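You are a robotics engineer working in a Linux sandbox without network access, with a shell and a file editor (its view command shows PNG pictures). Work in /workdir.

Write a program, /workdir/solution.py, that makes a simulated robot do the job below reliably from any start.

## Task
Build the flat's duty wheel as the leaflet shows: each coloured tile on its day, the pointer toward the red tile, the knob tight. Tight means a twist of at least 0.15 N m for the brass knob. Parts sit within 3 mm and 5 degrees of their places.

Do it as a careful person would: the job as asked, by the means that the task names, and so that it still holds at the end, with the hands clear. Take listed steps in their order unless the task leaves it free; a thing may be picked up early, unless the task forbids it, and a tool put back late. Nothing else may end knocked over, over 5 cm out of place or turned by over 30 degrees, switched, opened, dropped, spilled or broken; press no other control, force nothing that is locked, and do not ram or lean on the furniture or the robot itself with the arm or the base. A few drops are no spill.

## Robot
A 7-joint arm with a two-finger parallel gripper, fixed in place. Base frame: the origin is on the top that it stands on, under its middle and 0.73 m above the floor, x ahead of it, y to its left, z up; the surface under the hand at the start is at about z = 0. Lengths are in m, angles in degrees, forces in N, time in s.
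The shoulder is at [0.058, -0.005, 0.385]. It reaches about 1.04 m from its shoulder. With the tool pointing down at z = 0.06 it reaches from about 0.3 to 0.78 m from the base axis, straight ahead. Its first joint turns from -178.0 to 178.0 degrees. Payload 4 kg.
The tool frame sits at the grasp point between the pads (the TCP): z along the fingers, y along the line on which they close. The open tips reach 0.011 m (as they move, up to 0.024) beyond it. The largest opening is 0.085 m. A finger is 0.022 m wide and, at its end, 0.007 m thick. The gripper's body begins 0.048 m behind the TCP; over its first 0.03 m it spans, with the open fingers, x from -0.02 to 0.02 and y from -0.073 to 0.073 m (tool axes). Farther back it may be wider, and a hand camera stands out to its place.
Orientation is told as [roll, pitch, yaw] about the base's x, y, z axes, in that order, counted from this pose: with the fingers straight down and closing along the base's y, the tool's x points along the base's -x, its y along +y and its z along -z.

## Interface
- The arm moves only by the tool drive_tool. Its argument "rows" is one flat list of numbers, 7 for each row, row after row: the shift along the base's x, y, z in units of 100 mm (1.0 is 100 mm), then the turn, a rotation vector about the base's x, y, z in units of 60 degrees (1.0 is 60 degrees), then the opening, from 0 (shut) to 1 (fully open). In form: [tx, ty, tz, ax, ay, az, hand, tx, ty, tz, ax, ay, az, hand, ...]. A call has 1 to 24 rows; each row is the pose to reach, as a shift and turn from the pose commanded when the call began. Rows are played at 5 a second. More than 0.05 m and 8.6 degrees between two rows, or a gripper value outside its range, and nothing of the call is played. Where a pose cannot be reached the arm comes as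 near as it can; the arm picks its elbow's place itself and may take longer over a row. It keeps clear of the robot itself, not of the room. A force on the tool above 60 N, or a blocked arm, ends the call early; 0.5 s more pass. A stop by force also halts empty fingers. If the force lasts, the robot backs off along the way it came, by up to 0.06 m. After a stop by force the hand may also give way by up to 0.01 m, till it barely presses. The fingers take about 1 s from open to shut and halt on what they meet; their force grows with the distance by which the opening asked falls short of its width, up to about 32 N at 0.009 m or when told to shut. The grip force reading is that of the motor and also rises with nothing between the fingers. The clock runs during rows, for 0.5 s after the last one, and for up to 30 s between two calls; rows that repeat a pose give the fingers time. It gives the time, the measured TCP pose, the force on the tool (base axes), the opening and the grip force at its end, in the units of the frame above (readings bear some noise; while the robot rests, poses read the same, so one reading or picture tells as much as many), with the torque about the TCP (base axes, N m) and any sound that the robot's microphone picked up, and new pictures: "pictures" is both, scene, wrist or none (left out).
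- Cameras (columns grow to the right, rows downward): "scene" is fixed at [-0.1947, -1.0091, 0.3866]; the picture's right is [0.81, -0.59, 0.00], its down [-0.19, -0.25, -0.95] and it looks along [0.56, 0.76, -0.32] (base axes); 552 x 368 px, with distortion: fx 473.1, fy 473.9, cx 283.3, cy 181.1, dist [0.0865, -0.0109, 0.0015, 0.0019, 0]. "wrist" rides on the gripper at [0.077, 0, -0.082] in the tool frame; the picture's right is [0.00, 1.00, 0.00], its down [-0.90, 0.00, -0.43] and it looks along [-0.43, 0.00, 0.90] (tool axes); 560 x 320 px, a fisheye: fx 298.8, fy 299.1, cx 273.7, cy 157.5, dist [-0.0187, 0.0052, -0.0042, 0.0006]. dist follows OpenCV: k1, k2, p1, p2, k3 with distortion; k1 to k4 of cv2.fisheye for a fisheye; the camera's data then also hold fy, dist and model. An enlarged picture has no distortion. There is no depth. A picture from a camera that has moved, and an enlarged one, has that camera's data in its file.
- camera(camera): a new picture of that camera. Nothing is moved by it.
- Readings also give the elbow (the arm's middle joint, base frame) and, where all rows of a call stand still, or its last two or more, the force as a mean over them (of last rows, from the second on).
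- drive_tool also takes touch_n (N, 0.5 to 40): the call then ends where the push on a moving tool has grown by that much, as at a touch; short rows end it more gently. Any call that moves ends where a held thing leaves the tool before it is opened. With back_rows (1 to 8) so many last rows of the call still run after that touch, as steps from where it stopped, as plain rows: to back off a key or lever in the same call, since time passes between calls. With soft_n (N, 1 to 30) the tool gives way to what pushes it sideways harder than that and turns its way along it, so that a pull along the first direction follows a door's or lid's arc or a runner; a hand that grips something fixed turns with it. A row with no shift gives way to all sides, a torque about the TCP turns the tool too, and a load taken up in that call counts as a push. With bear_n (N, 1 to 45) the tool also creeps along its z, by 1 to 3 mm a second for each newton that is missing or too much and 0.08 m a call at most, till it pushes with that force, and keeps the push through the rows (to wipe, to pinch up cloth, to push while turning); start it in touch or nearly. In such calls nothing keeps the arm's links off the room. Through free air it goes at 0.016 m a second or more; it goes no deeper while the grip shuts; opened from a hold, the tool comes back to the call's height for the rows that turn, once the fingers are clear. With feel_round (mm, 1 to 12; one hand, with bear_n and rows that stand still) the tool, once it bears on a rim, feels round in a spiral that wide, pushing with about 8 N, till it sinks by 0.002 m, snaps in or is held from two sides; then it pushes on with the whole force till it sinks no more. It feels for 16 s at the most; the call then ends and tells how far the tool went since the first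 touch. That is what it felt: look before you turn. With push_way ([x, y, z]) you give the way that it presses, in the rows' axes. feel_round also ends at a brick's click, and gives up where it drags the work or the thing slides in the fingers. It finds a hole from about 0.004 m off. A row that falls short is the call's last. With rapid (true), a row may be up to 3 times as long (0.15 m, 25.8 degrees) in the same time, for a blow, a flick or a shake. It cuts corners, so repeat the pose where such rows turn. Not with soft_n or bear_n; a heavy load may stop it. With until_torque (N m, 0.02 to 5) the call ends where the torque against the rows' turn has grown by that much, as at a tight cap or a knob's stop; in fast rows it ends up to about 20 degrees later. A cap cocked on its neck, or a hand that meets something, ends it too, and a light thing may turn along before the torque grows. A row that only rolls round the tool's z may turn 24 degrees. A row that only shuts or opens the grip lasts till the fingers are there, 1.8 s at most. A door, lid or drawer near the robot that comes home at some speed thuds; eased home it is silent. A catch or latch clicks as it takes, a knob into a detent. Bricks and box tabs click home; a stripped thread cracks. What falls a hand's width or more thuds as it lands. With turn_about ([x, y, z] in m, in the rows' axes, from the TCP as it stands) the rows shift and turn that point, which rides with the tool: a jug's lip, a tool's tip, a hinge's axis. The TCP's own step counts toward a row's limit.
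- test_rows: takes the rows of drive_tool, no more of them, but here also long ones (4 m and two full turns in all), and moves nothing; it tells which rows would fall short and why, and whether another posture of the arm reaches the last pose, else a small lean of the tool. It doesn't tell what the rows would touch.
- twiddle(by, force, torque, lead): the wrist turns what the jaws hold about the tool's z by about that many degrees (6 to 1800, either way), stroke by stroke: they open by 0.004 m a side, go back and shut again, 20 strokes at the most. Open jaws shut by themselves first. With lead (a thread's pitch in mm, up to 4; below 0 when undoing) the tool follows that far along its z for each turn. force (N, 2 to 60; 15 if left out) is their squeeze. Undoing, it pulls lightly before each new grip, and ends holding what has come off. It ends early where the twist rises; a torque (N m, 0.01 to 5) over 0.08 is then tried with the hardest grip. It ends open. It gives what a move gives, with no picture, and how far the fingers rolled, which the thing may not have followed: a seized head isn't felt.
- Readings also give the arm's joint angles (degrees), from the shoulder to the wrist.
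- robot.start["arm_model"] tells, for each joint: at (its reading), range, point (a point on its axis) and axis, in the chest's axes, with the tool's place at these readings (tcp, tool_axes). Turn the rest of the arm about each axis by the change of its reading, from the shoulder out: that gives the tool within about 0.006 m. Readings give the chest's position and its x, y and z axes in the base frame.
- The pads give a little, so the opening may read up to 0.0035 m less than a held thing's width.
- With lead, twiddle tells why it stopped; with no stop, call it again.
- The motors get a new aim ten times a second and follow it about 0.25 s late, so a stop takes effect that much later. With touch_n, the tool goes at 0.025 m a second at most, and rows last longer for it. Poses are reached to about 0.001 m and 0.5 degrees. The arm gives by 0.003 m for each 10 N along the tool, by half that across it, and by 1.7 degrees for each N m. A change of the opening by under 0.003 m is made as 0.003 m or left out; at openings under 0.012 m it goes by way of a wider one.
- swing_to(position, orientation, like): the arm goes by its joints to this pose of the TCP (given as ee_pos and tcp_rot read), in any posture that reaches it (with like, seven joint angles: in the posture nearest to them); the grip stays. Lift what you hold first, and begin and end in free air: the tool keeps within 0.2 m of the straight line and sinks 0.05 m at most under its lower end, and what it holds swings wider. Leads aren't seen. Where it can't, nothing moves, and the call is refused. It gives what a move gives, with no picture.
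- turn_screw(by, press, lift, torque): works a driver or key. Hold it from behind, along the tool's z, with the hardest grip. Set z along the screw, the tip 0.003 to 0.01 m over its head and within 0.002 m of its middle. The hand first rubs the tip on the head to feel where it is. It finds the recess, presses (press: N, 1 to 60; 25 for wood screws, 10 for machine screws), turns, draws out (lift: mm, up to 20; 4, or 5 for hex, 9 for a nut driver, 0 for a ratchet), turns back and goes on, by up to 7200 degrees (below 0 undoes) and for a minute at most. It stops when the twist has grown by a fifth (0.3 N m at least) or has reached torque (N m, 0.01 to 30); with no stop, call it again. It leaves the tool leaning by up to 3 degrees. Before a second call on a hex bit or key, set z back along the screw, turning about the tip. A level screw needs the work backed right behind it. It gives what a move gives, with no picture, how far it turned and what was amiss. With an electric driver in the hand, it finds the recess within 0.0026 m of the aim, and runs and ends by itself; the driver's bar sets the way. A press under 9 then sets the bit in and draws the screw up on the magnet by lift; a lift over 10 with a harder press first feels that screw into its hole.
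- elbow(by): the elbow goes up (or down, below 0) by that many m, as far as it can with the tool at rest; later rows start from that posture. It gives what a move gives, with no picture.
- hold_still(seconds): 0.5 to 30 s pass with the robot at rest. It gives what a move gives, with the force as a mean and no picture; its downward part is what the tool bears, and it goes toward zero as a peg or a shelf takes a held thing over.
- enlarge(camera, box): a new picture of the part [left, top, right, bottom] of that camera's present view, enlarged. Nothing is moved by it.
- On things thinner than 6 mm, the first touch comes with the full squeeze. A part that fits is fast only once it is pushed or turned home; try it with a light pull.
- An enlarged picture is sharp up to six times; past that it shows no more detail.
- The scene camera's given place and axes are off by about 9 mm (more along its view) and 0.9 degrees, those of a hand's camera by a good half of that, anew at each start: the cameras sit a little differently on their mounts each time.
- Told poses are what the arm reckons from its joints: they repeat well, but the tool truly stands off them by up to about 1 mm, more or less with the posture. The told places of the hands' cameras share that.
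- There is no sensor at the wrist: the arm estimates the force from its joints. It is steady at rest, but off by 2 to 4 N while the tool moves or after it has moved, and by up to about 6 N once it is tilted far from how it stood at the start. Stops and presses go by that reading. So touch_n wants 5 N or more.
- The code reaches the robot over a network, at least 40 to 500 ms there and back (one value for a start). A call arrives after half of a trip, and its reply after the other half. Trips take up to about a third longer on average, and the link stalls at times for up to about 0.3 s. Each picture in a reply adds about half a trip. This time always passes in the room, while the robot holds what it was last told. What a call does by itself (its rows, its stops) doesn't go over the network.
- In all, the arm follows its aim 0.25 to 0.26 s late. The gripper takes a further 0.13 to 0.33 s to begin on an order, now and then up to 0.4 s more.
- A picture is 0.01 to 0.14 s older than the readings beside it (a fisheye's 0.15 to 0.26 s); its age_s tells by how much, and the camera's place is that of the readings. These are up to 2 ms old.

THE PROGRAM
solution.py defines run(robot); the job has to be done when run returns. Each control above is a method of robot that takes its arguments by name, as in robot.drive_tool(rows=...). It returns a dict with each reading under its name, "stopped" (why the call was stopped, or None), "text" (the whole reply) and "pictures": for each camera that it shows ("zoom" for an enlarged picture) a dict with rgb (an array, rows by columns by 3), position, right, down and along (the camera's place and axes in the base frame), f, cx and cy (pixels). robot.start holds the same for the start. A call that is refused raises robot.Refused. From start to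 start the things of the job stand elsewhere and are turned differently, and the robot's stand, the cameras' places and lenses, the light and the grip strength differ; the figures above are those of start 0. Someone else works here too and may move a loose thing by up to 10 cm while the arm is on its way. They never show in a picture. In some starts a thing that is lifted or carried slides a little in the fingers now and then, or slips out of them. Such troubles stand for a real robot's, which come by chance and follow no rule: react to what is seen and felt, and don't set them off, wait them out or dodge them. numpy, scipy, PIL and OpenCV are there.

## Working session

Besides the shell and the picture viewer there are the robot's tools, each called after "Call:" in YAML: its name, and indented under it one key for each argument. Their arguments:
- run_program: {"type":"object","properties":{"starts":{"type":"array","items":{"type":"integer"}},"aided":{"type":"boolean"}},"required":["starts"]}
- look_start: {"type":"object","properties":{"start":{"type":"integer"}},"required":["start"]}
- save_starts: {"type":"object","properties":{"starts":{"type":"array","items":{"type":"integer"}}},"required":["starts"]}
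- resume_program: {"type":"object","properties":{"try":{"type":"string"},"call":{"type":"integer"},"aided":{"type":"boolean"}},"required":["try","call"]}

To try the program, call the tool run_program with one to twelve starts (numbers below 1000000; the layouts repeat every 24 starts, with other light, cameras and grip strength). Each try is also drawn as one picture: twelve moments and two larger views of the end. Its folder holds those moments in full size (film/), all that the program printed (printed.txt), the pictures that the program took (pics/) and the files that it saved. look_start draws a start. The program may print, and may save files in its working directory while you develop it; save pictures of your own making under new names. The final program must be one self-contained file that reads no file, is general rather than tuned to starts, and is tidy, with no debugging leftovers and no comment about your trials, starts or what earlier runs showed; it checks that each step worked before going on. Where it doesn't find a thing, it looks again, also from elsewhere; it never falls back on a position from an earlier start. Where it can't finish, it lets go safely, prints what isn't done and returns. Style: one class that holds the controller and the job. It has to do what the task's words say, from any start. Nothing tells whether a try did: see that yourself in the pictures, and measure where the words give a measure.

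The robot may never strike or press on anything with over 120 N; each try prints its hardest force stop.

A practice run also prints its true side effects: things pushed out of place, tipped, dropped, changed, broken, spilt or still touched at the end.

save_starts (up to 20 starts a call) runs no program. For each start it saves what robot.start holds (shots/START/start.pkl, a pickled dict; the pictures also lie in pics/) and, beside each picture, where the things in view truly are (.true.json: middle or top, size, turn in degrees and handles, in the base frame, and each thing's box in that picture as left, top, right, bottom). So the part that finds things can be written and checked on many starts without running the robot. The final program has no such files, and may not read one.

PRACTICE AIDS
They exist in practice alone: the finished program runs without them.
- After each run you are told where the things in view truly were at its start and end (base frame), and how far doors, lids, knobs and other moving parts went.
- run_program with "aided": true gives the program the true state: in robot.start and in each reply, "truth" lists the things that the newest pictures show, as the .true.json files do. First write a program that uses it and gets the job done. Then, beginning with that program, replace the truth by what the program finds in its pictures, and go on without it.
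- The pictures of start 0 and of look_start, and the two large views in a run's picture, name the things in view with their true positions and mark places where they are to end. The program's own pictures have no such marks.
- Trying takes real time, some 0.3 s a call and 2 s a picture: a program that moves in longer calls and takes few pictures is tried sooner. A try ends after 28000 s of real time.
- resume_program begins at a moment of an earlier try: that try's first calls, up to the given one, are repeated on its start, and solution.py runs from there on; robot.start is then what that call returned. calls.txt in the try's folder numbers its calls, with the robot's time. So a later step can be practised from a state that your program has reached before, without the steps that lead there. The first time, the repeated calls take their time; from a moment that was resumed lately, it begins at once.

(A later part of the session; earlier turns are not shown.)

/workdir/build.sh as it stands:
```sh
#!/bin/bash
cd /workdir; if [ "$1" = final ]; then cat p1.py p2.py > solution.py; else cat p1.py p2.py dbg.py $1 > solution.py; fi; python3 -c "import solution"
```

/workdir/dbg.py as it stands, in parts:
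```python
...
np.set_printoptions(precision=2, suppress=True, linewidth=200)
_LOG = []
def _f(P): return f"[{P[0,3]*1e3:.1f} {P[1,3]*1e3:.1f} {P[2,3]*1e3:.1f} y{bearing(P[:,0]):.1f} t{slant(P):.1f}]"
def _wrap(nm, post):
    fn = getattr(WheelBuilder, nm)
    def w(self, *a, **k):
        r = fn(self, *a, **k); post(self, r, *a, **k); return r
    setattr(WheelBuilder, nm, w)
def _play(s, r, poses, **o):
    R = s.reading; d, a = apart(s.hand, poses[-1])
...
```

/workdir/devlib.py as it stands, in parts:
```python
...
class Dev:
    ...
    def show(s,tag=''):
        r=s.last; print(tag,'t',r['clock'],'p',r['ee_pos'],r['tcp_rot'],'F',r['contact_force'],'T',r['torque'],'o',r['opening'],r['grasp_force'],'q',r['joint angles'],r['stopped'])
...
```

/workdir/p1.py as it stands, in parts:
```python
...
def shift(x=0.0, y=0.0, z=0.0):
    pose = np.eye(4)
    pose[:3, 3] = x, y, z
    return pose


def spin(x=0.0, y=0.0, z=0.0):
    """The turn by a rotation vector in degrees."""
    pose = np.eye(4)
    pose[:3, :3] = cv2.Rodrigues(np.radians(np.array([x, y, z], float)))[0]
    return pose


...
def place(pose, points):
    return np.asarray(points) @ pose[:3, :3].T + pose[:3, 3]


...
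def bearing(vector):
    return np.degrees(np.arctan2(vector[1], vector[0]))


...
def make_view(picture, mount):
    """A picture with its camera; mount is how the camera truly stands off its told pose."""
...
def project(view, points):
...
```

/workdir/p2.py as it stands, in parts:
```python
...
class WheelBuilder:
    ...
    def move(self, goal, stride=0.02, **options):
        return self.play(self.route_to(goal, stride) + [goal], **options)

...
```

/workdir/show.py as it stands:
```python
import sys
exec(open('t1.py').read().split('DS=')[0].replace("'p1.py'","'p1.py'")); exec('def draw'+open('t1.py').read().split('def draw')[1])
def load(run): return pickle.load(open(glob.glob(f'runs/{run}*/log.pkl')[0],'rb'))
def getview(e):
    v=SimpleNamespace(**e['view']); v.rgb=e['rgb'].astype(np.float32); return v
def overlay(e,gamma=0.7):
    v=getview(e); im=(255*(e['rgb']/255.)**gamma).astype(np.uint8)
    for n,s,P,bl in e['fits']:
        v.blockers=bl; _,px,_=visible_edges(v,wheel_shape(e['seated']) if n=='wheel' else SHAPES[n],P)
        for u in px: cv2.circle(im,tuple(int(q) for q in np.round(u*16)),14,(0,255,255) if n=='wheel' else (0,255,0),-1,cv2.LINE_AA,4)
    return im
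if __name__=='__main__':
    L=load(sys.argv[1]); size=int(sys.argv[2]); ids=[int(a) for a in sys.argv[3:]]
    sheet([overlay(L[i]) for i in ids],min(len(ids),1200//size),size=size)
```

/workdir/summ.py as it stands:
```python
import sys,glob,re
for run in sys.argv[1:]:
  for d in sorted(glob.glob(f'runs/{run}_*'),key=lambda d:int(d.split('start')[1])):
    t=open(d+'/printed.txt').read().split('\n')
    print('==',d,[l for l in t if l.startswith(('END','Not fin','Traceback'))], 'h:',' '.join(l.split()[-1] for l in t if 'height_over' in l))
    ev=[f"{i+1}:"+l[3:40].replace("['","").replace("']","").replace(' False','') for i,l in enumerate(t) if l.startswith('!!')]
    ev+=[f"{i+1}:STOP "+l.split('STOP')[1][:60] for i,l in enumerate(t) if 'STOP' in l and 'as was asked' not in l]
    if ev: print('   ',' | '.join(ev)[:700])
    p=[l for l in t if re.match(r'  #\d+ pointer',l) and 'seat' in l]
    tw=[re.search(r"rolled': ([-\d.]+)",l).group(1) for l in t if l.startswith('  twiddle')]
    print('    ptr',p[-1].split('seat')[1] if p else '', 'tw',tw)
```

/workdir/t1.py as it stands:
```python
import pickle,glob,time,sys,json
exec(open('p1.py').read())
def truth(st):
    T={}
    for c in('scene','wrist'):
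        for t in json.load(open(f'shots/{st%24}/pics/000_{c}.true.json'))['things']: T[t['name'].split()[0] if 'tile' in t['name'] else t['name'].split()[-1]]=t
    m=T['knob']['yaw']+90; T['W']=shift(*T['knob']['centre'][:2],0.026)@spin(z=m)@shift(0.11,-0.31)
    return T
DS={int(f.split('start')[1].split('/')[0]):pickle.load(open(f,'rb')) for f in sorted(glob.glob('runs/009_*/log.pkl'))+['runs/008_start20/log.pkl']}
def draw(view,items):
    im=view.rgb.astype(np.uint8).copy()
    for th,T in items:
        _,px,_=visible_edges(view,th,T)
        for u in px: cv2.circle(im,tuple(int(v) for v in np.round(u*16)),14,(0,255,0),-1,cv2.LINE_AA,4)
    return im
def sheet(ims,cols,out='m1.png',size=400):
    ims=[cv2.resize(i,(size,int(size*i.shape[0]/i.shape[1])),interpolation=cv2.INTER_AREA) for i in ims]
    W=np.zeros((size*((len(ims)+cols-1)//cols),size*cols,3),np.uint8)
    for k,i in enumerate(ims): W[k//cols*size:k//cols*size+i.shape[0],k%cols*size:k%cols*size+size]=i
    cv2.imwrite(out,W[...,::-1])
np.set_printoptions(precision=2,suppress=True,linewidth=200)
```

```bash
cd /workdir && f=runs/012_start20/printed.txt; sed -n '227,250p' $f | grep -v "plan " | cut -c1-150; sed -n '222,229p' runs/012_start9/printed.txt | cut -c1-170; sed -n '326,343p' runs/012_start4/printed.txt | grep -v "play n"| cut -c1-170
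python3 - <<'E'
__name__='x'
exec(open('/workdir/show.py').read())
A,B,C=load('012_start20'),load('012_start9'),load('012_start4')
def ids(L,n): return [i for i,e in enumerate(L) if any(f[0]==n for f in e['fits'])]
print(ids(A,'yellow'),ids(B,'yellow'),ids(C,'knob')[:8])
y=ids(A,'yellow'); k=ids(C,'knob')
sheet([overlay(e) for e in (A[y[0]],A[y[-4]],A[67],B[ids(B,'yellow')[3]],C[k[2]],C[70])],3,size=400)
E
```

```text
    t268 play n7  [334.6 -80.5 101.0 y122.1 t0.0] err 0.5 0.3 F[-0.2, -1.8, -3.2] o0.0523 j7 67.2 
take ['yellow'] True t268
    t271 play n23  [344.9 -168.2 101.5 y17.2 t0.3] err 50.7 55.7 F[-0.5, -0.4, -0.6] o0.0402 j7 16.8 STOP stopped in row 15: the held thing left the t
    t273 play n2  [344.8 -168.2 101.4 y17.3 t0.3] err 0.1 0.1 F[-0.6, -0.6, -0.6] o0.0601 j7 16.8 
    t274 play n5  [344.6 -167.8 176.4 y17.2 t0.3] err 0.7 0.0 F[-0.4, -2.5, 0.5] o0.0601 j7 24.3 
!! line_up [] False t274
!! push_home [] False t274
    t277 play n8  [361.1 -177.3 131.6 y-30.5 t0.4] err 0.8 0.2 F[-2.7, -2.0, -0.4] o0.085 j7 -10.8 
  #48 yellow 0.12 [356.0 -165.3 -1.2 y18.7 t27.1] hsv [29.54  0.5   0.33]  
    t279 play n4  [358.7 -174.8 263.1 y-30.4 t14.5] err 0.6 0.2 F[-1.0, -1.0, -3.2] o0.085 j7 -5.6 
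  #49 survey {'collar': '[87.0 -157.0 -3.5 y-0.3 t0.0]', 'knob': '[186.5 35.3 10.5 y-0.3 t0.0]', 'pointer': '[195.2 -584.5 13.6 y-90.2 t0.0]', 'yellow
    t285 play n18  [307.9 -95.6 107.8 y-152.8 t0.2] err 0.2 0.3 F[-0.4, -2.0, -0.1] o0.085 j7 -93.9 
  #50 yellow 0.83 [308.8 -97.7 10.1 y-152.8 t0.4] hsv [44.12  0.8   0.49]  
    t287 play n5  [308.6 -97.5 63.2 y-152.7 t0.2] err 0.9 0.3 F[0.5, -1.3, 0.3] o0.0679 j7 -92.7 
    t289 play n7 {'touch_n': 8} [309.0 -98.0 33.9 y-152.7 t0.3] err 0.3 0.3 F[-0.9, -1.1, 1.2] o0.0679 j7 -98.6 
    t291 play n2  [309.1 -97.9 34.2 y-152.7 t0.3] err 0.3 0.4 F[-0.5, -1.6, 0.3] o0.0523 j7 -98.7 
    t293 play n7  [309.1 -97.5 100.7 y-152.8 t0.2] err 0.4 0.2 F[-1.2, -2.7, -1.1] o0.0523 j7 -96.7 
take ['yellow'] True t293
    t297 play n17  [338.2 -218.9 100.9 y-38.8 t0.1] err 0.4 0.4 F[-1.1, 0.1, -0.1] o0.0523 j7 -24.4 
  #51 yellow 0.81 [338.7 -217.4 75.2 y-39.1 t0.4] hsv [42.14  0.75  0.35] inhand [-0.6 1.5 -25.7 y-0.3 t0.3] was [0.0 0.0 -24.1 y0.0 t0.0] seat [-0.4 
  grip True [-0.5 1.6 -25.6 y-0.3 t0.0]
    t216 play n11 {'touch_n': 8} [431.4 48.2 52.2 y7.5 t0.0] err 3.9 0.1 F[-1.4, -1.1, 0.9] o0.0523 j7 -40.9 STOP stopped in row 11: the force on the tool changed by as m
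  height_over -0.2
push_home [] True t216
    t217 play n2  [431.3 48.2 52.2 y7.5 t0.0] err 0.1 0.0 F[-1.0, -0.9, -0.3] o0.0612 j7 -40.9 
    t219 play n5  [431.8 48.1 127.2 y7.5 t0.1] err 0.4 0.1 F[-0.5, 0.3, -1.5] o0.0612 j7 -33.6 
  #41 wheel 0.68 [437.6 -21.1 25.7 y45.0 t0.1]
  #41 yellow 0.76 [430.7 48.4 28.7 y7.4 t0.4] hsv [44.28  0.7   0.59]  seat [0.9 -0.1 2.8 y1.0 t0.4]
!! sits_right ['yellow'] False t219
  #55 wheel 0.67 [295.3 -276.1 24.9 y-0.1 t0.1]
  #56 knob 0.58 [290.4 -270.1 79.6 y-50.3 t44.2] hsv [33.5   0.82  0.29] inhand [-12.9 -0.6 -28.3 y-0.3 t44.3] was [-5.1 -0.5 -31.0 y-0.1 t25.8] seat [-4.9 6.0 26.3 y-50.
  grip True [-12.9 -0.6 -28.3 y-0.3 t44.3]
  #56 wheel 0.67 [294.9 -275.9 24.9 y-0.1 t0.0]
  #57 knob 0.56 [296.8 -277.7 75.2 y-50.4 t36.5] hsv [28.2   0.82  0.3 ] inhand [-10.2 -0.5 -30.0 y-0.4 t36.6] was [-12.9 -0.6 -28.3 y-0.3 t44.3] seat [1.9 -1.8 21.9 y-50
  grip True [-10.2 -0.5 -30.0 y-0.4 t36.6]
  #57 wheel 0.66 [295.2 -275.8 25.1 y-0.1 t0.1]
  #58 knob 0.59 [296.0 -276.4 69.2 y-50.1 t36.1] hsv [30.67  0.84  0.25] inhand [-9.6 -0.7 -30.1 y-0.5 t36.0] was [-10.2 -0.5 -30.0 y-0.4 t36.6] seat [0.8 -0.6 15.9 y-50.
  grip True [-9.7 -0.6 -29.9 y-1.3 t36.6]
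  #58 wheel 0.64 [295.1 -276.1 24.8 y-0.1 t0.0]
line_up [] True t360
  height_over 15.6
[47, 48, 50, 51, 52, 53] [38, 39, 40, 41, 42, 43, 44, 45, 46, 47, 48, 49, 50, 51, 52, 53, 54, 55, 56, 57] [53, 54, 55, 56, 57, 58, 59, 60]
```

View /workdir/m1.png

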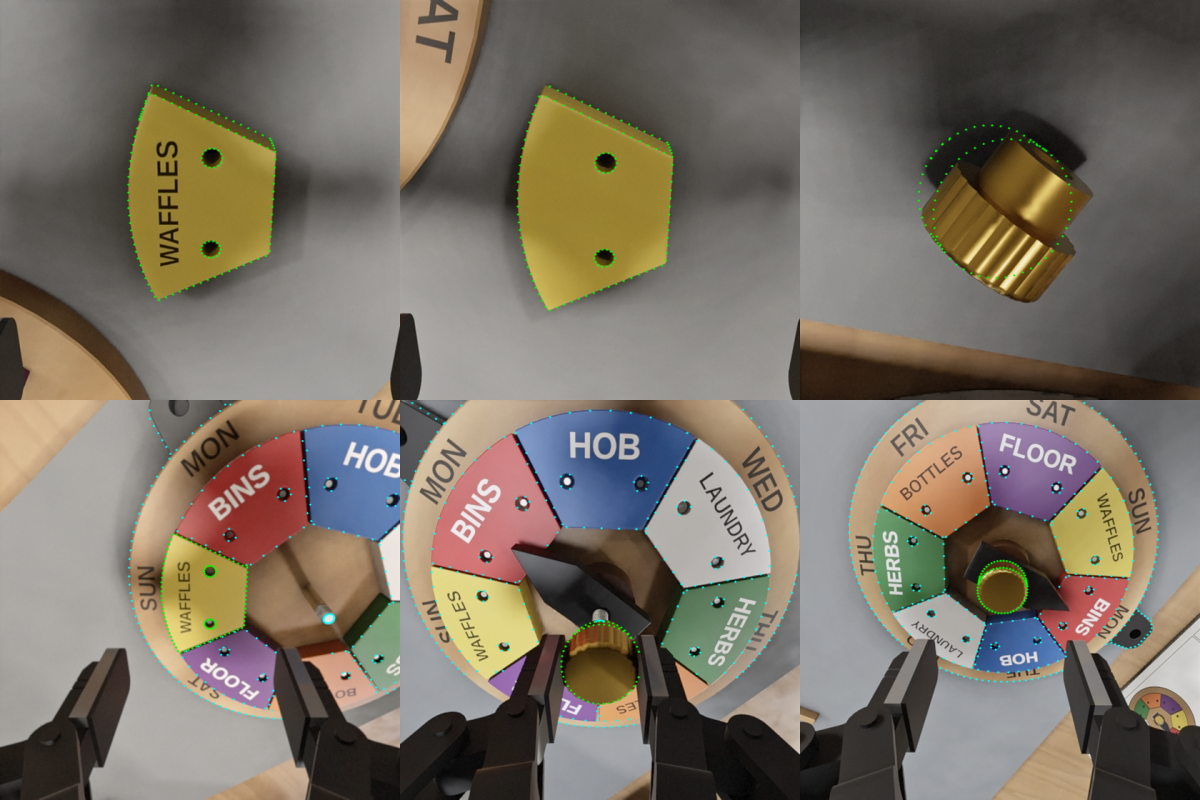

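```bash
cd /workdir && cp p1.py p1_v2.py && cp p2.py p2_v2.py
cat > ex2.py <<'E'

def run(robot):
    b = WheelBuilder(robot); out = []; b.jaws = 0.068
    eye = np.array(robot.start['pictures']['scene']['position'])
    for yaw in (90, 0, -90):
        H = shift(0.25, -0.45, 0.12); H = H @ spin(z=bearing(H[:3, 3] - eye) + yaw - 180)
        b.move(shift(z=0.1) @ H, 0.04); b.move(H)
        v = make_view(robot.start['pictures']['scene'], np.eye(4)); u = project(v, place(H, [0, 0, 0.11])).astype(int)
        box = [u[0] - 100, max(0, u[1] - 100), u[0] + 100, max(0, u[1] - 100) + 200]
        out.append((robot.enlarge(camera='scene', box=[int(x) for x in box])['pictures']['zoom'], b.hand))
    _pk.dump(out, open('hand.pkl', 'wb'))
E
python3 - <<'E'
s=open('/workdir/dbg.py').read()
s=s.replace("_LOG = []\n","_LOG = []\n_print = print\n_OUT = []\ndef print(*a):\n    _OUT.append(' '.join(str(x) for x in a)); open('log.txt', 'a').write(_OUT[-1] + '\\n')\n    if _OUT[-1].startswith(('END', 'Not fin')): _print(_OUT[-1])\n",1)
open('/workdir/dbg.py','w').write(s)
s=open('/workdir/summ.py').read().replace('printed.txt','log.txt'); open('/workdir/summ.py','w').write(s)
E
./build.sh ex2.py
```

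```text
(no output)
```

Call:
run_program:
  starts: [0]
  aided: true

```text
start 0: the program ran to its end; ended at 19 s after 9 calls; force stops 0; side effects: none; picture: runs/013_start0/film.png
truly, at the start (base frame, m): red duty tile middle [0.38, -0.525, 0.016], turned -82.0 degrees; blue duty tile middle [0.285, 0.005, 0.016], turned -102.0 degrees; white duty tile middle [0.321, -0.65, 0.016], turned -12.0 degrees; green duty tile middle [0.38, -0.125, 0.016], turned -76.0 degrees; orange duty tile middle [0.433, 0.019, 0.016], turned 123.0 degrees; purple duty tile middle [0.285, -0.525, 0.016], turned -99.0 degrees; yellow duty tile middle [0.285, -0.125, 0.016], turned -87.0 degrees; wooden collar middle [0.059, -0.312, 0.009], turned -150.0 degrees; black pointer middle [0.195, -0.642, 0.023], turned -180.0 degrees; brass knob middle [0.185, -0.015, 0.021], turned -90.0 degrees; duty wheel leaflet middle [0.604, -0.382, 0.133], turned -82.0 degrees; duty wheel base middle [0.309, -0.325, 0.037], turned -90.0 degrees; grey craft mat middle [0.295, -0.325, 0.009], turned -90.0 degrees
truly, at the end (base frame, m): red duty tile middle [0.38, -0.525, 0.016], turned -82.0 degrees; blue duty tile middle [0.285, 0.005, 0.016], turned -102.0 degrees; white duty tile middle [0.321, -0.65, 0.016], turned -12.0 degrees; green duty tile middle [0.38, -0.125, 0.016], turned -76.0 degrees; orange duty tile middle [0.433, 0.019, 0.016], turned 123.0 degrees; purple duty tile middle [0.285, -0.525, 0.016], turned -99.0 degrees; yellow duty tile middle [0.285, -0.125, 0.016], turned -87.0 degrees; wooden collar middle [0.059, -0.312, 0.009], turned -150.0 degrees; black pointer middle [0.195, -0.642, 0.023], turned -180.0 degrees; brass knob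 middle [0.185, -0.015, 0.021], turned -90.0 degrees; duty wheel base middle [0.309, -0.325, 0.037], turned -90.0 degrees; grey craft mat middle [0.295, -0.325, 0.009], turned -90.0 degrees; duty wheel leaflet middle [0.604, -0.382, 0.133], turned -82.0 degrees
```

```bash
cd /workdir && cat p1.py
```

```text
"""Builds the duty wheel: seven tiles on their days, then collar, pointer and knob.

Things are found by fitting their edges to pictures of the wrist camera, whose mounting is
first calibrated on the wheel. Poses are 4 x 4 matrices in the base frame; m, degrees and N.
"""
from itertools import product
from types import SimpleNamespace

import cv2
import numpy as np
from scipy.optimize import least_squares
from scipy.spatial.transform import Rotation

# ---------------------------------------------------------------- poses and solids


def shift(x=0.0, y=0.0, z=0.0):
    pose = np.eye(4)
    pose[:3, 3] = x, y, z
    return pose


def spin(x=0.0, y=0.0, z=0.0):
    """The turn by a rotation vector in degrees."""
    pose = np.eye(4)
    pose[:3, :3] = cv2.Rodrigues(np.radians(np.array([x, y, z], float)))[0]
    return pose


def nudge(step):
    """The pose of six numbers: a shift and a rotation vector."""
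    return shift(*step[:3]) @ spin(*step[3:])


def inverse(pose):
    return np.linalg.inv(pose)


def place(pose, points):
    return np.asarray(points) @ pose[:3, :3].T + pose[:3, 3]


def rotation_vector(pose):
    return Rotation.from_matrix(pose[:3, :3]).as_rotvec(degrees=True)


def numbers(pose):
    return np.r_[pose[:3, 3], rotation_vector(pose)]


def apart(a, b):
    """The distance and the angle between two poses."""
    return np.linalg.norm(a[:3, 3] - b[:3, 3]), np.linalg.norm(rotation_vector(inverse(a) @ b))


def close(a, b, distance, angle):
    return bool(np.all(np.less(apart(a, b), (distance, angle))))


def wrap(angle):
    return (angle + 180) % 360 - 180


def bearing(vector):
    return np.degrees(np.arctan2(vector[1], vector[0]))


def slant(pose):
    """The angle between a pose's z and straight up."""
    return np.degrees(np.arccos(np.clip(pose[2, 2], -1, 1)))


def tipped(angle, toward):
    """The turn that tips straight up by an angle toward a bearing."""
    return spin(z=toward) @ spin(y=angle) @ spin(z=-toward)


def turned(pose, turn):
    """A pose turned on the spot about the base's axes."""
    result = pose.copy()
    result[:3, :3] = turn[:3, :3] @ pose[:3, :3]
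    return result


def level(pose):
    """A pose tipped upright by the shortest way."""
    return turned(pose, tipped(-slant(pose), bearing(pose[:2, 2])))


def arc(radius, count, first=0.0, last=None, centre=(0.0, 0.0)):
    angles = np.radians(np.linspace(first, 360 if last is None else last, count, endpoint=last is not None))
    return np.c_[np.cos(angles), np.sin(angles)] * radius + centre


def prism(outline, low, high):
    """A convex solid over an anticlockwise outline: the points p with normals @ p <= limits."""
    outline = np.array(outline, float)
    sides = np.roll(outline, -1, 0) - outline
    outward = np.c_[sides[:, 1], -sides[:, 0]] / np.linalg.norm(sides, axis=1)[:, None]
    normals = np.vstack([np.c_[outward, np.zeros(len(sides))], [[0, 0, 1], [0, 0, -1]]])
    limits = np.r_[(outward * outline).sum(1), high, -low]
    return SimpleNamespace(outline=outline, low=low, high=high, normals=normals, limits=limits)


def block(xs, ys, zs):
    (x0, x1), (y0, y1) = sorted(xs), sorted(ys)
    return prism([(x0, y0), (x1, y0), (x1, y1), (x0, y1)], min(zs), max(zs))


def trace(line, z, spacing, closed=True):
    """Evenly spread points along a level polygon, each with its direction: rows of six."""
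    line = np.vstack([line, line[:1]]) if closed else np.array(line)
    steps = np.diff(line, axis=0)
    lengths = np.linalg.norm(steps, axis=1)
    ends = np.cumsum(lengths)
    count = max(8, int(ends[-1] / spacing))
    along = (np.arange(count) + 0.5) * ends[-1] / count
    side = np.searchsorted(ends, along)
    ways = steps[side] / lengths[side, None]
    points = line[side + 1] - ways * (ends[side] - along)[:, None]
    return np.c_[points, np.full(count, z), ways, np.zeros(count)]


def shell(solid, spacing):
    """Points all over a solid's sides."""
    ring = np.vstack([trace(solid.outline, 0, spacing)[:, :2], solid.outline])
    heights = np.linspace(solid.low, solid.high, int((solid.high - solid.low) / spacing) + 2)
    return np.vstack([np.c_[ring, np.full(len(ring), z)] for z in heights])


def gap(points, pose, solid):
    """How far the nearest of some points stays out of a solid (below 0: inside it)."""
    return (place(inverse(pose), points) @ solid.normals.T - solid.limits).max(1).min()


def hidden(points, eye, pose, solid):
    """Which points a solid hides from an eye."""
    back = inverse(pose)
    points = place(back, points)
    rays = place(back, eye) - points
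    rays /= np.linalg.norm(rays, axis=1)[:, None]
    room, rate = solid.limits - points @ solid.normals.T, rays @ solid.normals.T
    reach = room / np.where(abs(rate) < 1e-9, 1e-9, rate)
    enters = np.where(rate <= -1e-9, reach, 0).max(1).clip(0)
    leaves = np.where(rate > -1e-9, reach, np.inf).min(1)
    return leaves - enters > 0.001


def shape(solids, holes=(), spacing=0.003, **facts):
    """A thing of stacked prisms with holes right through; the last prism is its top."""
    top = solids[-1]
    lines = [trace(s.outline, z, spacing) for s in solids for z in (s.low, s.high)]
    lines += [trace(hole, z, spacing / 2) for hole in holes for z in (0.0, top.high)]
    ring = trace(top.outline, top.high, 0.005)[:, :3]
    middle = np.r_[(top.outline.max(0) + top.outline.min(0)) / 2, top.high / 2]
    centre = ring.mean(0)
    return SimpleNamespace(solids=solids, edges=np.vstack(lines), spacing=spacing, height=top.high, middle=middle,
                           radius=np.linalg.norm(ring - middle, axis=1).max(),
                           face=np.vstack([centre + (ring - centre) * part for part in (0.5, 0.85)]), **facts)


# ---------------------------------------------------------------- the kit

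# A part's origin is under the place where it is gripped, and the jaws close along its y; band is
# how low the fingertips go on it and where the middle of their hold is; doubt is the least tilt
# that one picture of it tells for sure.
# A tile's y points away from the stud; the pointer's x is its tip; the wheel's x is Monday.
TILE_RADIUS, POINTER_HOLE = 0.070, -0.014
TILE = shape([prism(np.vstack([[(-0.0202, -0.026), (0.0202, -0.026)],
                               arc(0.096, 9, 64.85, 115.15, (0, -TILE_RADIUS))]), 0, 0.015)],
             [arc(0.0036, 16, centre=(x, -0.004)) for x in (-0.018, 0.018)],
             width=0.052, band=(0.003, 0.009), doubt=2.5, round=False)
COLLAR = shape([prism(arc(0.020, 36), 0, 0.018)], [arc(0.0065, 24)],
               width=0.040, band=(0.003, 0.012), doubt=2.5, round=True)
POINTER = shape([prism([(-0.0374, -0.0138), (0.0135, -0.0138), (0.0433, 0), (0.0135, 0.0138), (-0.0374, 0.0138)],
                       0, 0.010)], [arc(0.00475, 20, centre=(POINTER_HOLE, 0))],
                width=0.028, band=(0.002, 0.007), doubt=6.5, round=False)
KNOB = shape([prism(arc(0.011, 24), 0, 0.012), prism(arc(0.0153, 36), 0.012, 0.0253)], spacing=0.002,
             width=0.032, band=(0.009, 0.019), doubt=5, round=True)

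WHEEL_RADIUS, WHEEL_HEIGHT, MAT_HEIGHT, PIN_HEIGHT, STUD_HEIGHT = 0.120, 0.018, 0.008, 0.0125, 0.039
DISC = prism(arc(WHEEL_RADIUS, 96), -WHEEL_HEIGHT, 0)
HANGER = prism([(0.118, -0.0195), (0.140, -0.017), (0.147, -0.010), (0.147, 0.010), (0.140, 0.017), (0.118, 0.0195)],
               -WHEEL_HEIGHT, -0.004)
STUD, PIN = prism(arc(0.004, 8), 0, STUD_HEIGHT), prism(arc(0.003, 6), -PIN_HEIGHT, 0)
MAT = block((-0.165, 0.165), (-0.42, 0.42), (-1, -WHEEL_HEIGHT))
LEAFLET = prism([(0, 0), (0.2, 0), (0.132, 0.265)], -0.21, 0.21)

# The leaflet's steps in their order: the tiles go clockwise from Monday, which is at the hanger.
COLOURS = ("red", "blue", "white", "green", "orange", "purple", "yellow")
HUES = dict(red=3, orange=22, yellow=53, green=115, blue=219, purple=285)
SHAPES = {**{colour: TILE for colour in COLOURS}, "collar": COLLAR, "pointer": POINTER, "knob": KNOB}
SEATS = {**{colour: spin(z=-day * 360 / 7) @ shift(x=TILE_RADIUS) @ spin(z=-90) for day, colour in enumerate(COLOURS)},
         "collar": shift(), "pointer": shift(-POINTER_HOLE, 0, COLLAR.height),
         "knob": shift(z=COLLAR.height + POINTER.height)}
PINS = {colour: place(SEATS[colour], [(x, -0.004, PIN_HEIGHT) for x in (-0.018, 0.018)]) for colour in COLOURS}


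def wheel_shape(tiles=()):
    """The wheel's edges while these tiles are on it."""
    lines = [trace(DISC.outline, z, 0.006) for z in (DISC.low, DISC.high)]
    lines += [trace(HANGER.outline, HANGER.high, 0.004, closed=False), trace(arc(0.003, 16), STUD_HEIGHT, 0.001)]
    for colour in COLOURS:
        if colour in tiles:
            top = TILE.edges[TILE.edges[:, 2] > 0][::3]
            lines.append(np.c_[place(SEATS[colour], top[:, :3]), top[:, 3:] @ SEATS[colour][:3, :3].T])
        else:
            lines += [trace(arc(0.0017, 16, centre=pin[:2]), PIN_HEIGHT, 0.002) for pin in PINS[colour]]
    return SimpleNamespace(solids=[DISC], edges=np.vstack(lines), spacing=0.006, height=0.0, middle=np.zeros(3),
                           radius=0.15)


# ---------------------------------------------------------------- pictures


def make_view(picture, mount):
    """A picture with its camera; mount is how the camera truly stands off its told pose."""
    told = shift(*picture["position"])
    told[:3, :3] = Rotation.from_matrix(np.c_[picture["right"], picture["down"], picture["along"]]).as_matrix()
    return SimpleNamespace(rgb=np.asarray(picture["rgb"], np.float32), told=told, pose=told @ mount, blockers=[],
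                           focal=np.array([picture["f"], picture.get("fy", picture["f"])]),
                           centre=np.array([picture["cx"], picture["cy"]]),
                           fisheye=picture["dist"] if picture.get("model") == "fisheye" else None)


def project(view, points):
    seen = place(inverse(view.pose), points)
    if view.fisheye is None:
        return seen[..., :2] / np.maximum(seen[..., 2:], 1e-3) * view.focal + view.centre
    off = np.maximum(np.linalg.norm(seen[..., :2], axis=-1, keepdims=True), 1e-9)
    angle = np.arctan2(off, seen[..., 2:])
    bent = angle * np.polyval([*view.fisheye[::-1], 1], np.minimum(angle, 1.3) ** 2)
    return seen[..., :2] / off * bent * view.focal + view.centre


def rays(view, pixels):
    """The directions, in the base frame, of pixels of a view without distortion."""
    flat = (pixels - view.centre) / view.focal
    return np.concatenate([flat, np.ones(flat.shape[:-1] + (1,))], -1) @ view.pose[:3, :3].T


def at_height(view, pixel, z):
    eye, ray = view.pose[:3, 3], rays(view, np.asarray(pixel, float))
    return eye + ray * (z - eye[2]) / ray[2]


def within(view, pixels, border=2):
    return ((pixels >= border) & (pixels < np.array(view.rgb.shape[1::-1]) - 1 - border)).all(-1)


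def sample(image, pixels):
    grid = np.asarray(pixels, np.float32).reshape(-1, pixels.shape[-2], 2)
    values = cv2.remap(image, grid, None, cv2.INTER_LINEAR, borderMode=cv2.BORDER_REPLICATE)
    return values.reshape(pixels.shape[:-1] + image.shape[2:])


def reframe(view, target, half, scale, overhead=False):
    """The square round a point at so many m a pixel: seen straight on, or as a plan at its height."""
    eye = view.pose[:3, 3]
    way = target - eye
    off = np.degrees(np.arctan2(np.hypot(way[0], way[1]), -way[2]))
    pose = shift(*eye) @ tipped(0 if overhead else -off, bearing(way)) @ spin(x=180)
    depth = way @ pose[:3, 2]
    size = 2 * int(half / scale) + 1
    new = SimpleNamespace(pose=pose, focal=np.full(2, depth / scale), centre=np.zeros(2), fisheye=None,
                          blockers=view.blockers)
    new.centre = size // 2 - project(new, target)
    pixels = project(view, eye + rays(new, np.dstack(np.meshgrid(np.arange(size), np.arange(size)))))
    shrink = view.focal[0] * scale / np.linalg.norm(way)
    new.rgb = sample(cv2.GaussianBlur(view.rgb, (0, 0), max(0.3, 0.4 * shrink)), pixels)
    new.known = cv2.erode(within(view, pixels).astype(np.float32), np.ones((3, 3)))
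    return new


def contrasts(view):
    """For each pixel the tensor (xx, xy, yy) of how fast brightness and colour change there."""
    if not hasattr(view, "tensor"):
        tones = np.log(cv2.GaussianBlur(view.rgb, (0, 0), 0.8) + 12)
        tones = cv2.transform(tones, np.array([[0.33, 0.33, 0.33], [1.5, -1.5, 0], [0.75, 0.75, -1.5]]))
        gx, gy = (cv2.Sobel(tones, cv2.CV_32F, dx, 1 - dx, scale=1 / 8) for dx in (1, 0))
        view.tensor = np.dstack([(gx * gx).sum(2), (gx * gy).sum(2), (gy * gy).sum(2)])
    return view.tensor


def saturated(contrast):
    return contrast ** 2 / (contrast ** 2 + 0.025 ** 2)


def edge_field(view, blur):
    """For each pixel of a reframed view its edge: the normal at twice its angle, as long as it is clear."""
    xx, xy, yy = np.moveaxis(contrasts(view), 2, 0)
    strength = np.sqrt(np.hypot(xx - yy, 2 * xy))
    crest = strength / (cv2.dilate(strength, np.ones((3, 3))) + 1e-6)
    field = np.dstack([xx - yy, 2 * xy]) * (view.known * saturated(strength) * crest ** 2 / (xx + yy + 1e-9))[..., None]
    return cv2.GaussianBlur(field, (0, 0), blur)


def visible_edges(view, thing, pose, outline=True):
    """The edge points of a thing that a view shows: in its frame, as pixels, and their normals."""
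    eye = view.pose[:3, 3]
    own_eye = place(inverse(pose), eye)
    edges = [thing.edges]
    for solid in thing.solids if outline else ():
        facing = (solid.normals @ own_eye > solid.limits)[:-2]
        edges += [[[*corner, z, 0, 0, 1]] for corner in solid.outline[facing != np.roll(facing, 1)]
                  for z in np.arange(solid.low + 0.002, solid.high - 0.001, thing.spacing)]
    edges = np.vstack(edges)
    points = place(pose, edges[:, :3])
    pixels = project(view, points)
    ways = project(view, points + edges[:, 3:] @ pose[:3, :3].T * 1e-4) - pixels
    lengths = np.linalg.norm(ways, axis=1)
    shown = within(view, pixels) & (lengths > 0.25 * lengths.max())
    for where, solid in [(pose, solid) for solid in thing.solids] + view.blockers:
        shown[shown] = ~hidden(points[shown], eye, where, solid)
    return edges[shown, :3], pixels[shown], ways[shown, ::-1] * [1, -1] / lengths[shown, None]


def match(field, pixels, normals):
    """How well edge points match an edge field at each shift, and the shift of the first score."""
    corner = pixels.min(0).astype(int)
    cells = np.round(pixels - corner).astype(int)
    template = np.zeros((*(cells.max(0)[::-1] + 1), 2), np.float32)
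    doubled = np.c_[normals[:, 0] ** 2 - normals[:, 1] ** 2, 2 * normals[:, 0] * normals[:, 1]]
    np.add.at(template, (cells[:, 1], cells[:, 0]), doubled / len(cells))
    return cv2.matchTemplate(field, template, cv2.TM_CCORR), -corner


def nearby_edges(view, pixels, normals, reach):
    """Along each normal, the offsets and the clearness of the picture's four best edges."""
    steps = np.arange(-np.ceil(reach) - 1, np.ceil(reach) + 1.1, 0.5)
    line = pixels[:, None] + steps[:, None] * normals[:, None]
    sideways = normals[:, None, ::-1] * [1.5, -1.5]
    xx, xy, yy = np.moveaxis(sum(sample(contrasts(view), line + k * sideways) for k in (-1, 0, 1)) / 3, 2, 0)
    nx, ny = normals[:, :1], normals[:, 1:]
    across = xx * nx * nx + 2 * xy * nx * ny + yy * ny * ny
    profile = np.sqrt(np.maximum(across - 2 * (xx + yy - across), 0))
    before, here, after = profile[:, :-4], profile[:, 2:-2], profile[:, 4:]
    peaks = np.where((here > profile[:, 1:-3]) & (here >= profile[:, 3:-1]), here, 0)
    offsets = steps[2:-2] + np.clip((after - before) / (2 * (2 * here - before - after) + 1e-9), -0.5, 0.5)
    best = np.argsort(-peaks, 1)[:, :4]
    peaks = np.take_along_axis(peaks, best, 1)
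    return np.take_along_axis(offsets, best, 1), saturated(peaks) * np.sqrt(peaks / (peaks[:, :1] + 1e-9))


def refine(view, thing, pose, freedom, reach=0.002):
    """Draws a pose onto the picture's edges; gives the share of its edges found there, and the pose.

    freedom: how far it may go along and about the thing's own axes, as six standard deviations.
    """
    start, freedom = pose, np.array(freedom, float)
    per_metre = view.focal[0] / np.linalg.norm(place(pose, thing.middle) - view.pose[:3, 3])
    finest = max(0.9, 0.0003 * per_metre)
    probes = np.array([1e-4, 1e-4, 1e-4, 0.1, 0.1, 0.1])
    score = 0.0
    for spread in np.geomspace(max(reach * per_metre, finest), finest, 4):
        points, pixels, normals = visible_edges(view, thing, pose)
        if len(points) < 20:
            return 0.0, pose
        offsets, clearness = nearby_edges(view, pixels, normals, 2.5 * spread)

        def moved(trial):
            return ((project(view, place(trial, points)) - pixels) * normals).sum(1)

        slopes = np.array([moved(pose @ nudge(probe)) for probe in np.diag(probes)]).T / probes * freedom
        for _ in range(5):
            errors = offsets - moved(pose)[:, None]
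            likeness = clearness * np.exp(-0.5 * (errors / spread) ** 2)
            weights = likeness / (likeness.sum(1, keepdims=True) + 0.15) / spread ** 2
            gone = numbers(inverse(start) @ pose) / freedom
            step = np.linalg.solve(slopes.T * weights.sum(1) @ slopes + np.eye(6),
                                   slopes.T @ (weights * errors).sum(1) - gone)
            pose = pose @ nudge(step * freedom)
        score = likeness.max(1).mean()
    return score, pose


def locate(view, thing, guesses, reach, freedom, tries=4):
    """The best fit of a thing near some guessed poses, which are first slid over the picture."""
    scale = thing.radius / 50
    patch = reframe(view, place(guesses[0], thing.middle), 1.3 * thing.radius + reach, scale)
    field, slid = edge_field(patch, 1.0), []
    for guess in guesses:
        _, pixels, normals = visible_edges(patch, thing, guess)
        if len(pixels) >= 20:
            scores, first = match(field, pixels, normals)
            rows, columns = np.indices(scores.shape)
            scores[np.hypot(columns + first[0], rows + first[1]) * scale > reach] = -1
            _, score, _, best = cv2.minMaxLoc(scores)
            middle = place(guess, thing.middle)
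            slid.append((score, shift(*at_height(patch, project(patch, middle) + first + best, middle[2]) - middle) @ guess))
    slid.sort(key=lambda fit: -fit[0])
    return max((refine(view, thing, pose, freedom, 2 * scale) for _, pose in slid[:tries]),
               key=lambda fit: fit[0], default=(0.0, guesses[0]))


def scan(view, thing, centre, half, scale, yaws, count):
    """The poses, best first, at which the outline of an upright thing at the centre's height may be seen."""
    top = np.r_[centre[:2], centre[2] + thing.height]
    plan = reframe(view, top, half, scale, overhead=True)
    field = edge_field(plan, 0.8)
    edges = thing.edges[abs(thing.edges[:, 2] - thing.height) < 1e-6]
    best, best_yaw = np.zeros((2, *field.shape[:2]), np.float32)
    for yaw in yaws:
        pose = shift(*centre) @ spin(z=yaw)
        ways = edges[:, 3:] @ pose[:3, :3].T
        scores, first = match(field, project(plan, place(pose, edges[:, :3])), ways[:, 1::-1])
        column, row = first + len(field) // 2
        window = np.s_[row:row + scores.shape[0], column:column + scores.shape[1]]
        best_yaw[window][scores > best[window]] = yaw
        best[window] = np.maximum(best[window], scores)
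    found = []
    for _ in range(count):
        _, score, _, pixel = cv2.minMaxLoc(best)
        spot = at_height(plan, pixel, top[2])
        found.append((score, shift(spot[0], spot[1], centre[2]) @ spin(z=best_yaw[pixel[::-1]])))
        cv2.circle(best, pixel, int(0.6 * thing.radius / scale), 0, -1)
    return found


def face_colour(view, thing, pose):
    """Hue (degrees), saturation and value of a part's upper face."""
    points = thing.face if pose[2, 2] > 0 else thing.face * [1, 1, 0]
    rgb = np.median(sample(view.rgb, project(view, place(pose, points))), 0)
    return cv2.cvtColor(np.float32([[rgb / 255]]), cv2.COLOR_RGB2HSV)[0, 0]


def name_of(view, thing, pose):
    """The name of a part of this shape and of the colour seen there, or None if the kit has none."""
    hue, saturation, value = face_colour(view, thing, pose)
    if thing is COLLAR:
        return "collar" if 8 < hue < 32 and saturation > 0.12 else None
    if thing is KNOB:
        return "knob" if 15 < hue < 60 and saturation > 0.45 else None
    if thing is POINTER:
        return "pointer" if saturation < 0.35 and value < 0.65 else None
    # The lamps give white a warm tint.
    if abs(saturation * np.exp(1j * np.radians(hue - 38)) - 0.07) < 0.165:
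        return "white"
    return min(HUES, key=lambda colour: abs(wrap(hue - HUES[colour])))


def find_leaflet(view, guess):
    """How clearly, and at which pose near a guess, the border of the leaflet's white sheet is seen."""
    paper = cv2.GaussianBlur(view.rgb.min(2), (0, 0), 1)
    slope = LEAFLET.outline[2] / np.linalg.norm(LEAFLET.outline[2])

    def border(inset):
        spots = [(inset, across) for across in np.linspace(-0.2, 0.2, 15)]
        spots += [(up, side * (LEAFLET.high - inset)) for up in np.linspace(0.01, 0.2, 8) for side in (1, -1)]
        return np.array([(up * slope[0], across, up * slope[1]) for up, across in spots])

    steps = np.arange(-0.25, 0.25, 0.008)
    grid, fits = np.array(list(product(steps, steps, [0])))[:, None], []
    for yaw in range(-40, 41, 2):
        pose = guess @ spin(z=yaw)
        inner, outer = (sample(paper, project(view, place(pose, border(inset)) + grid)) for inset in (0.008, -0.008))
        scores = np.tanh((inner - outer) / 60).mean(1)
        fits.append((scores.max(), shift(*grid[scores.argmax(), 0]) @ pose @ spin(x=90)))
    return max(fits, key=lambda fit: fit[0])
```

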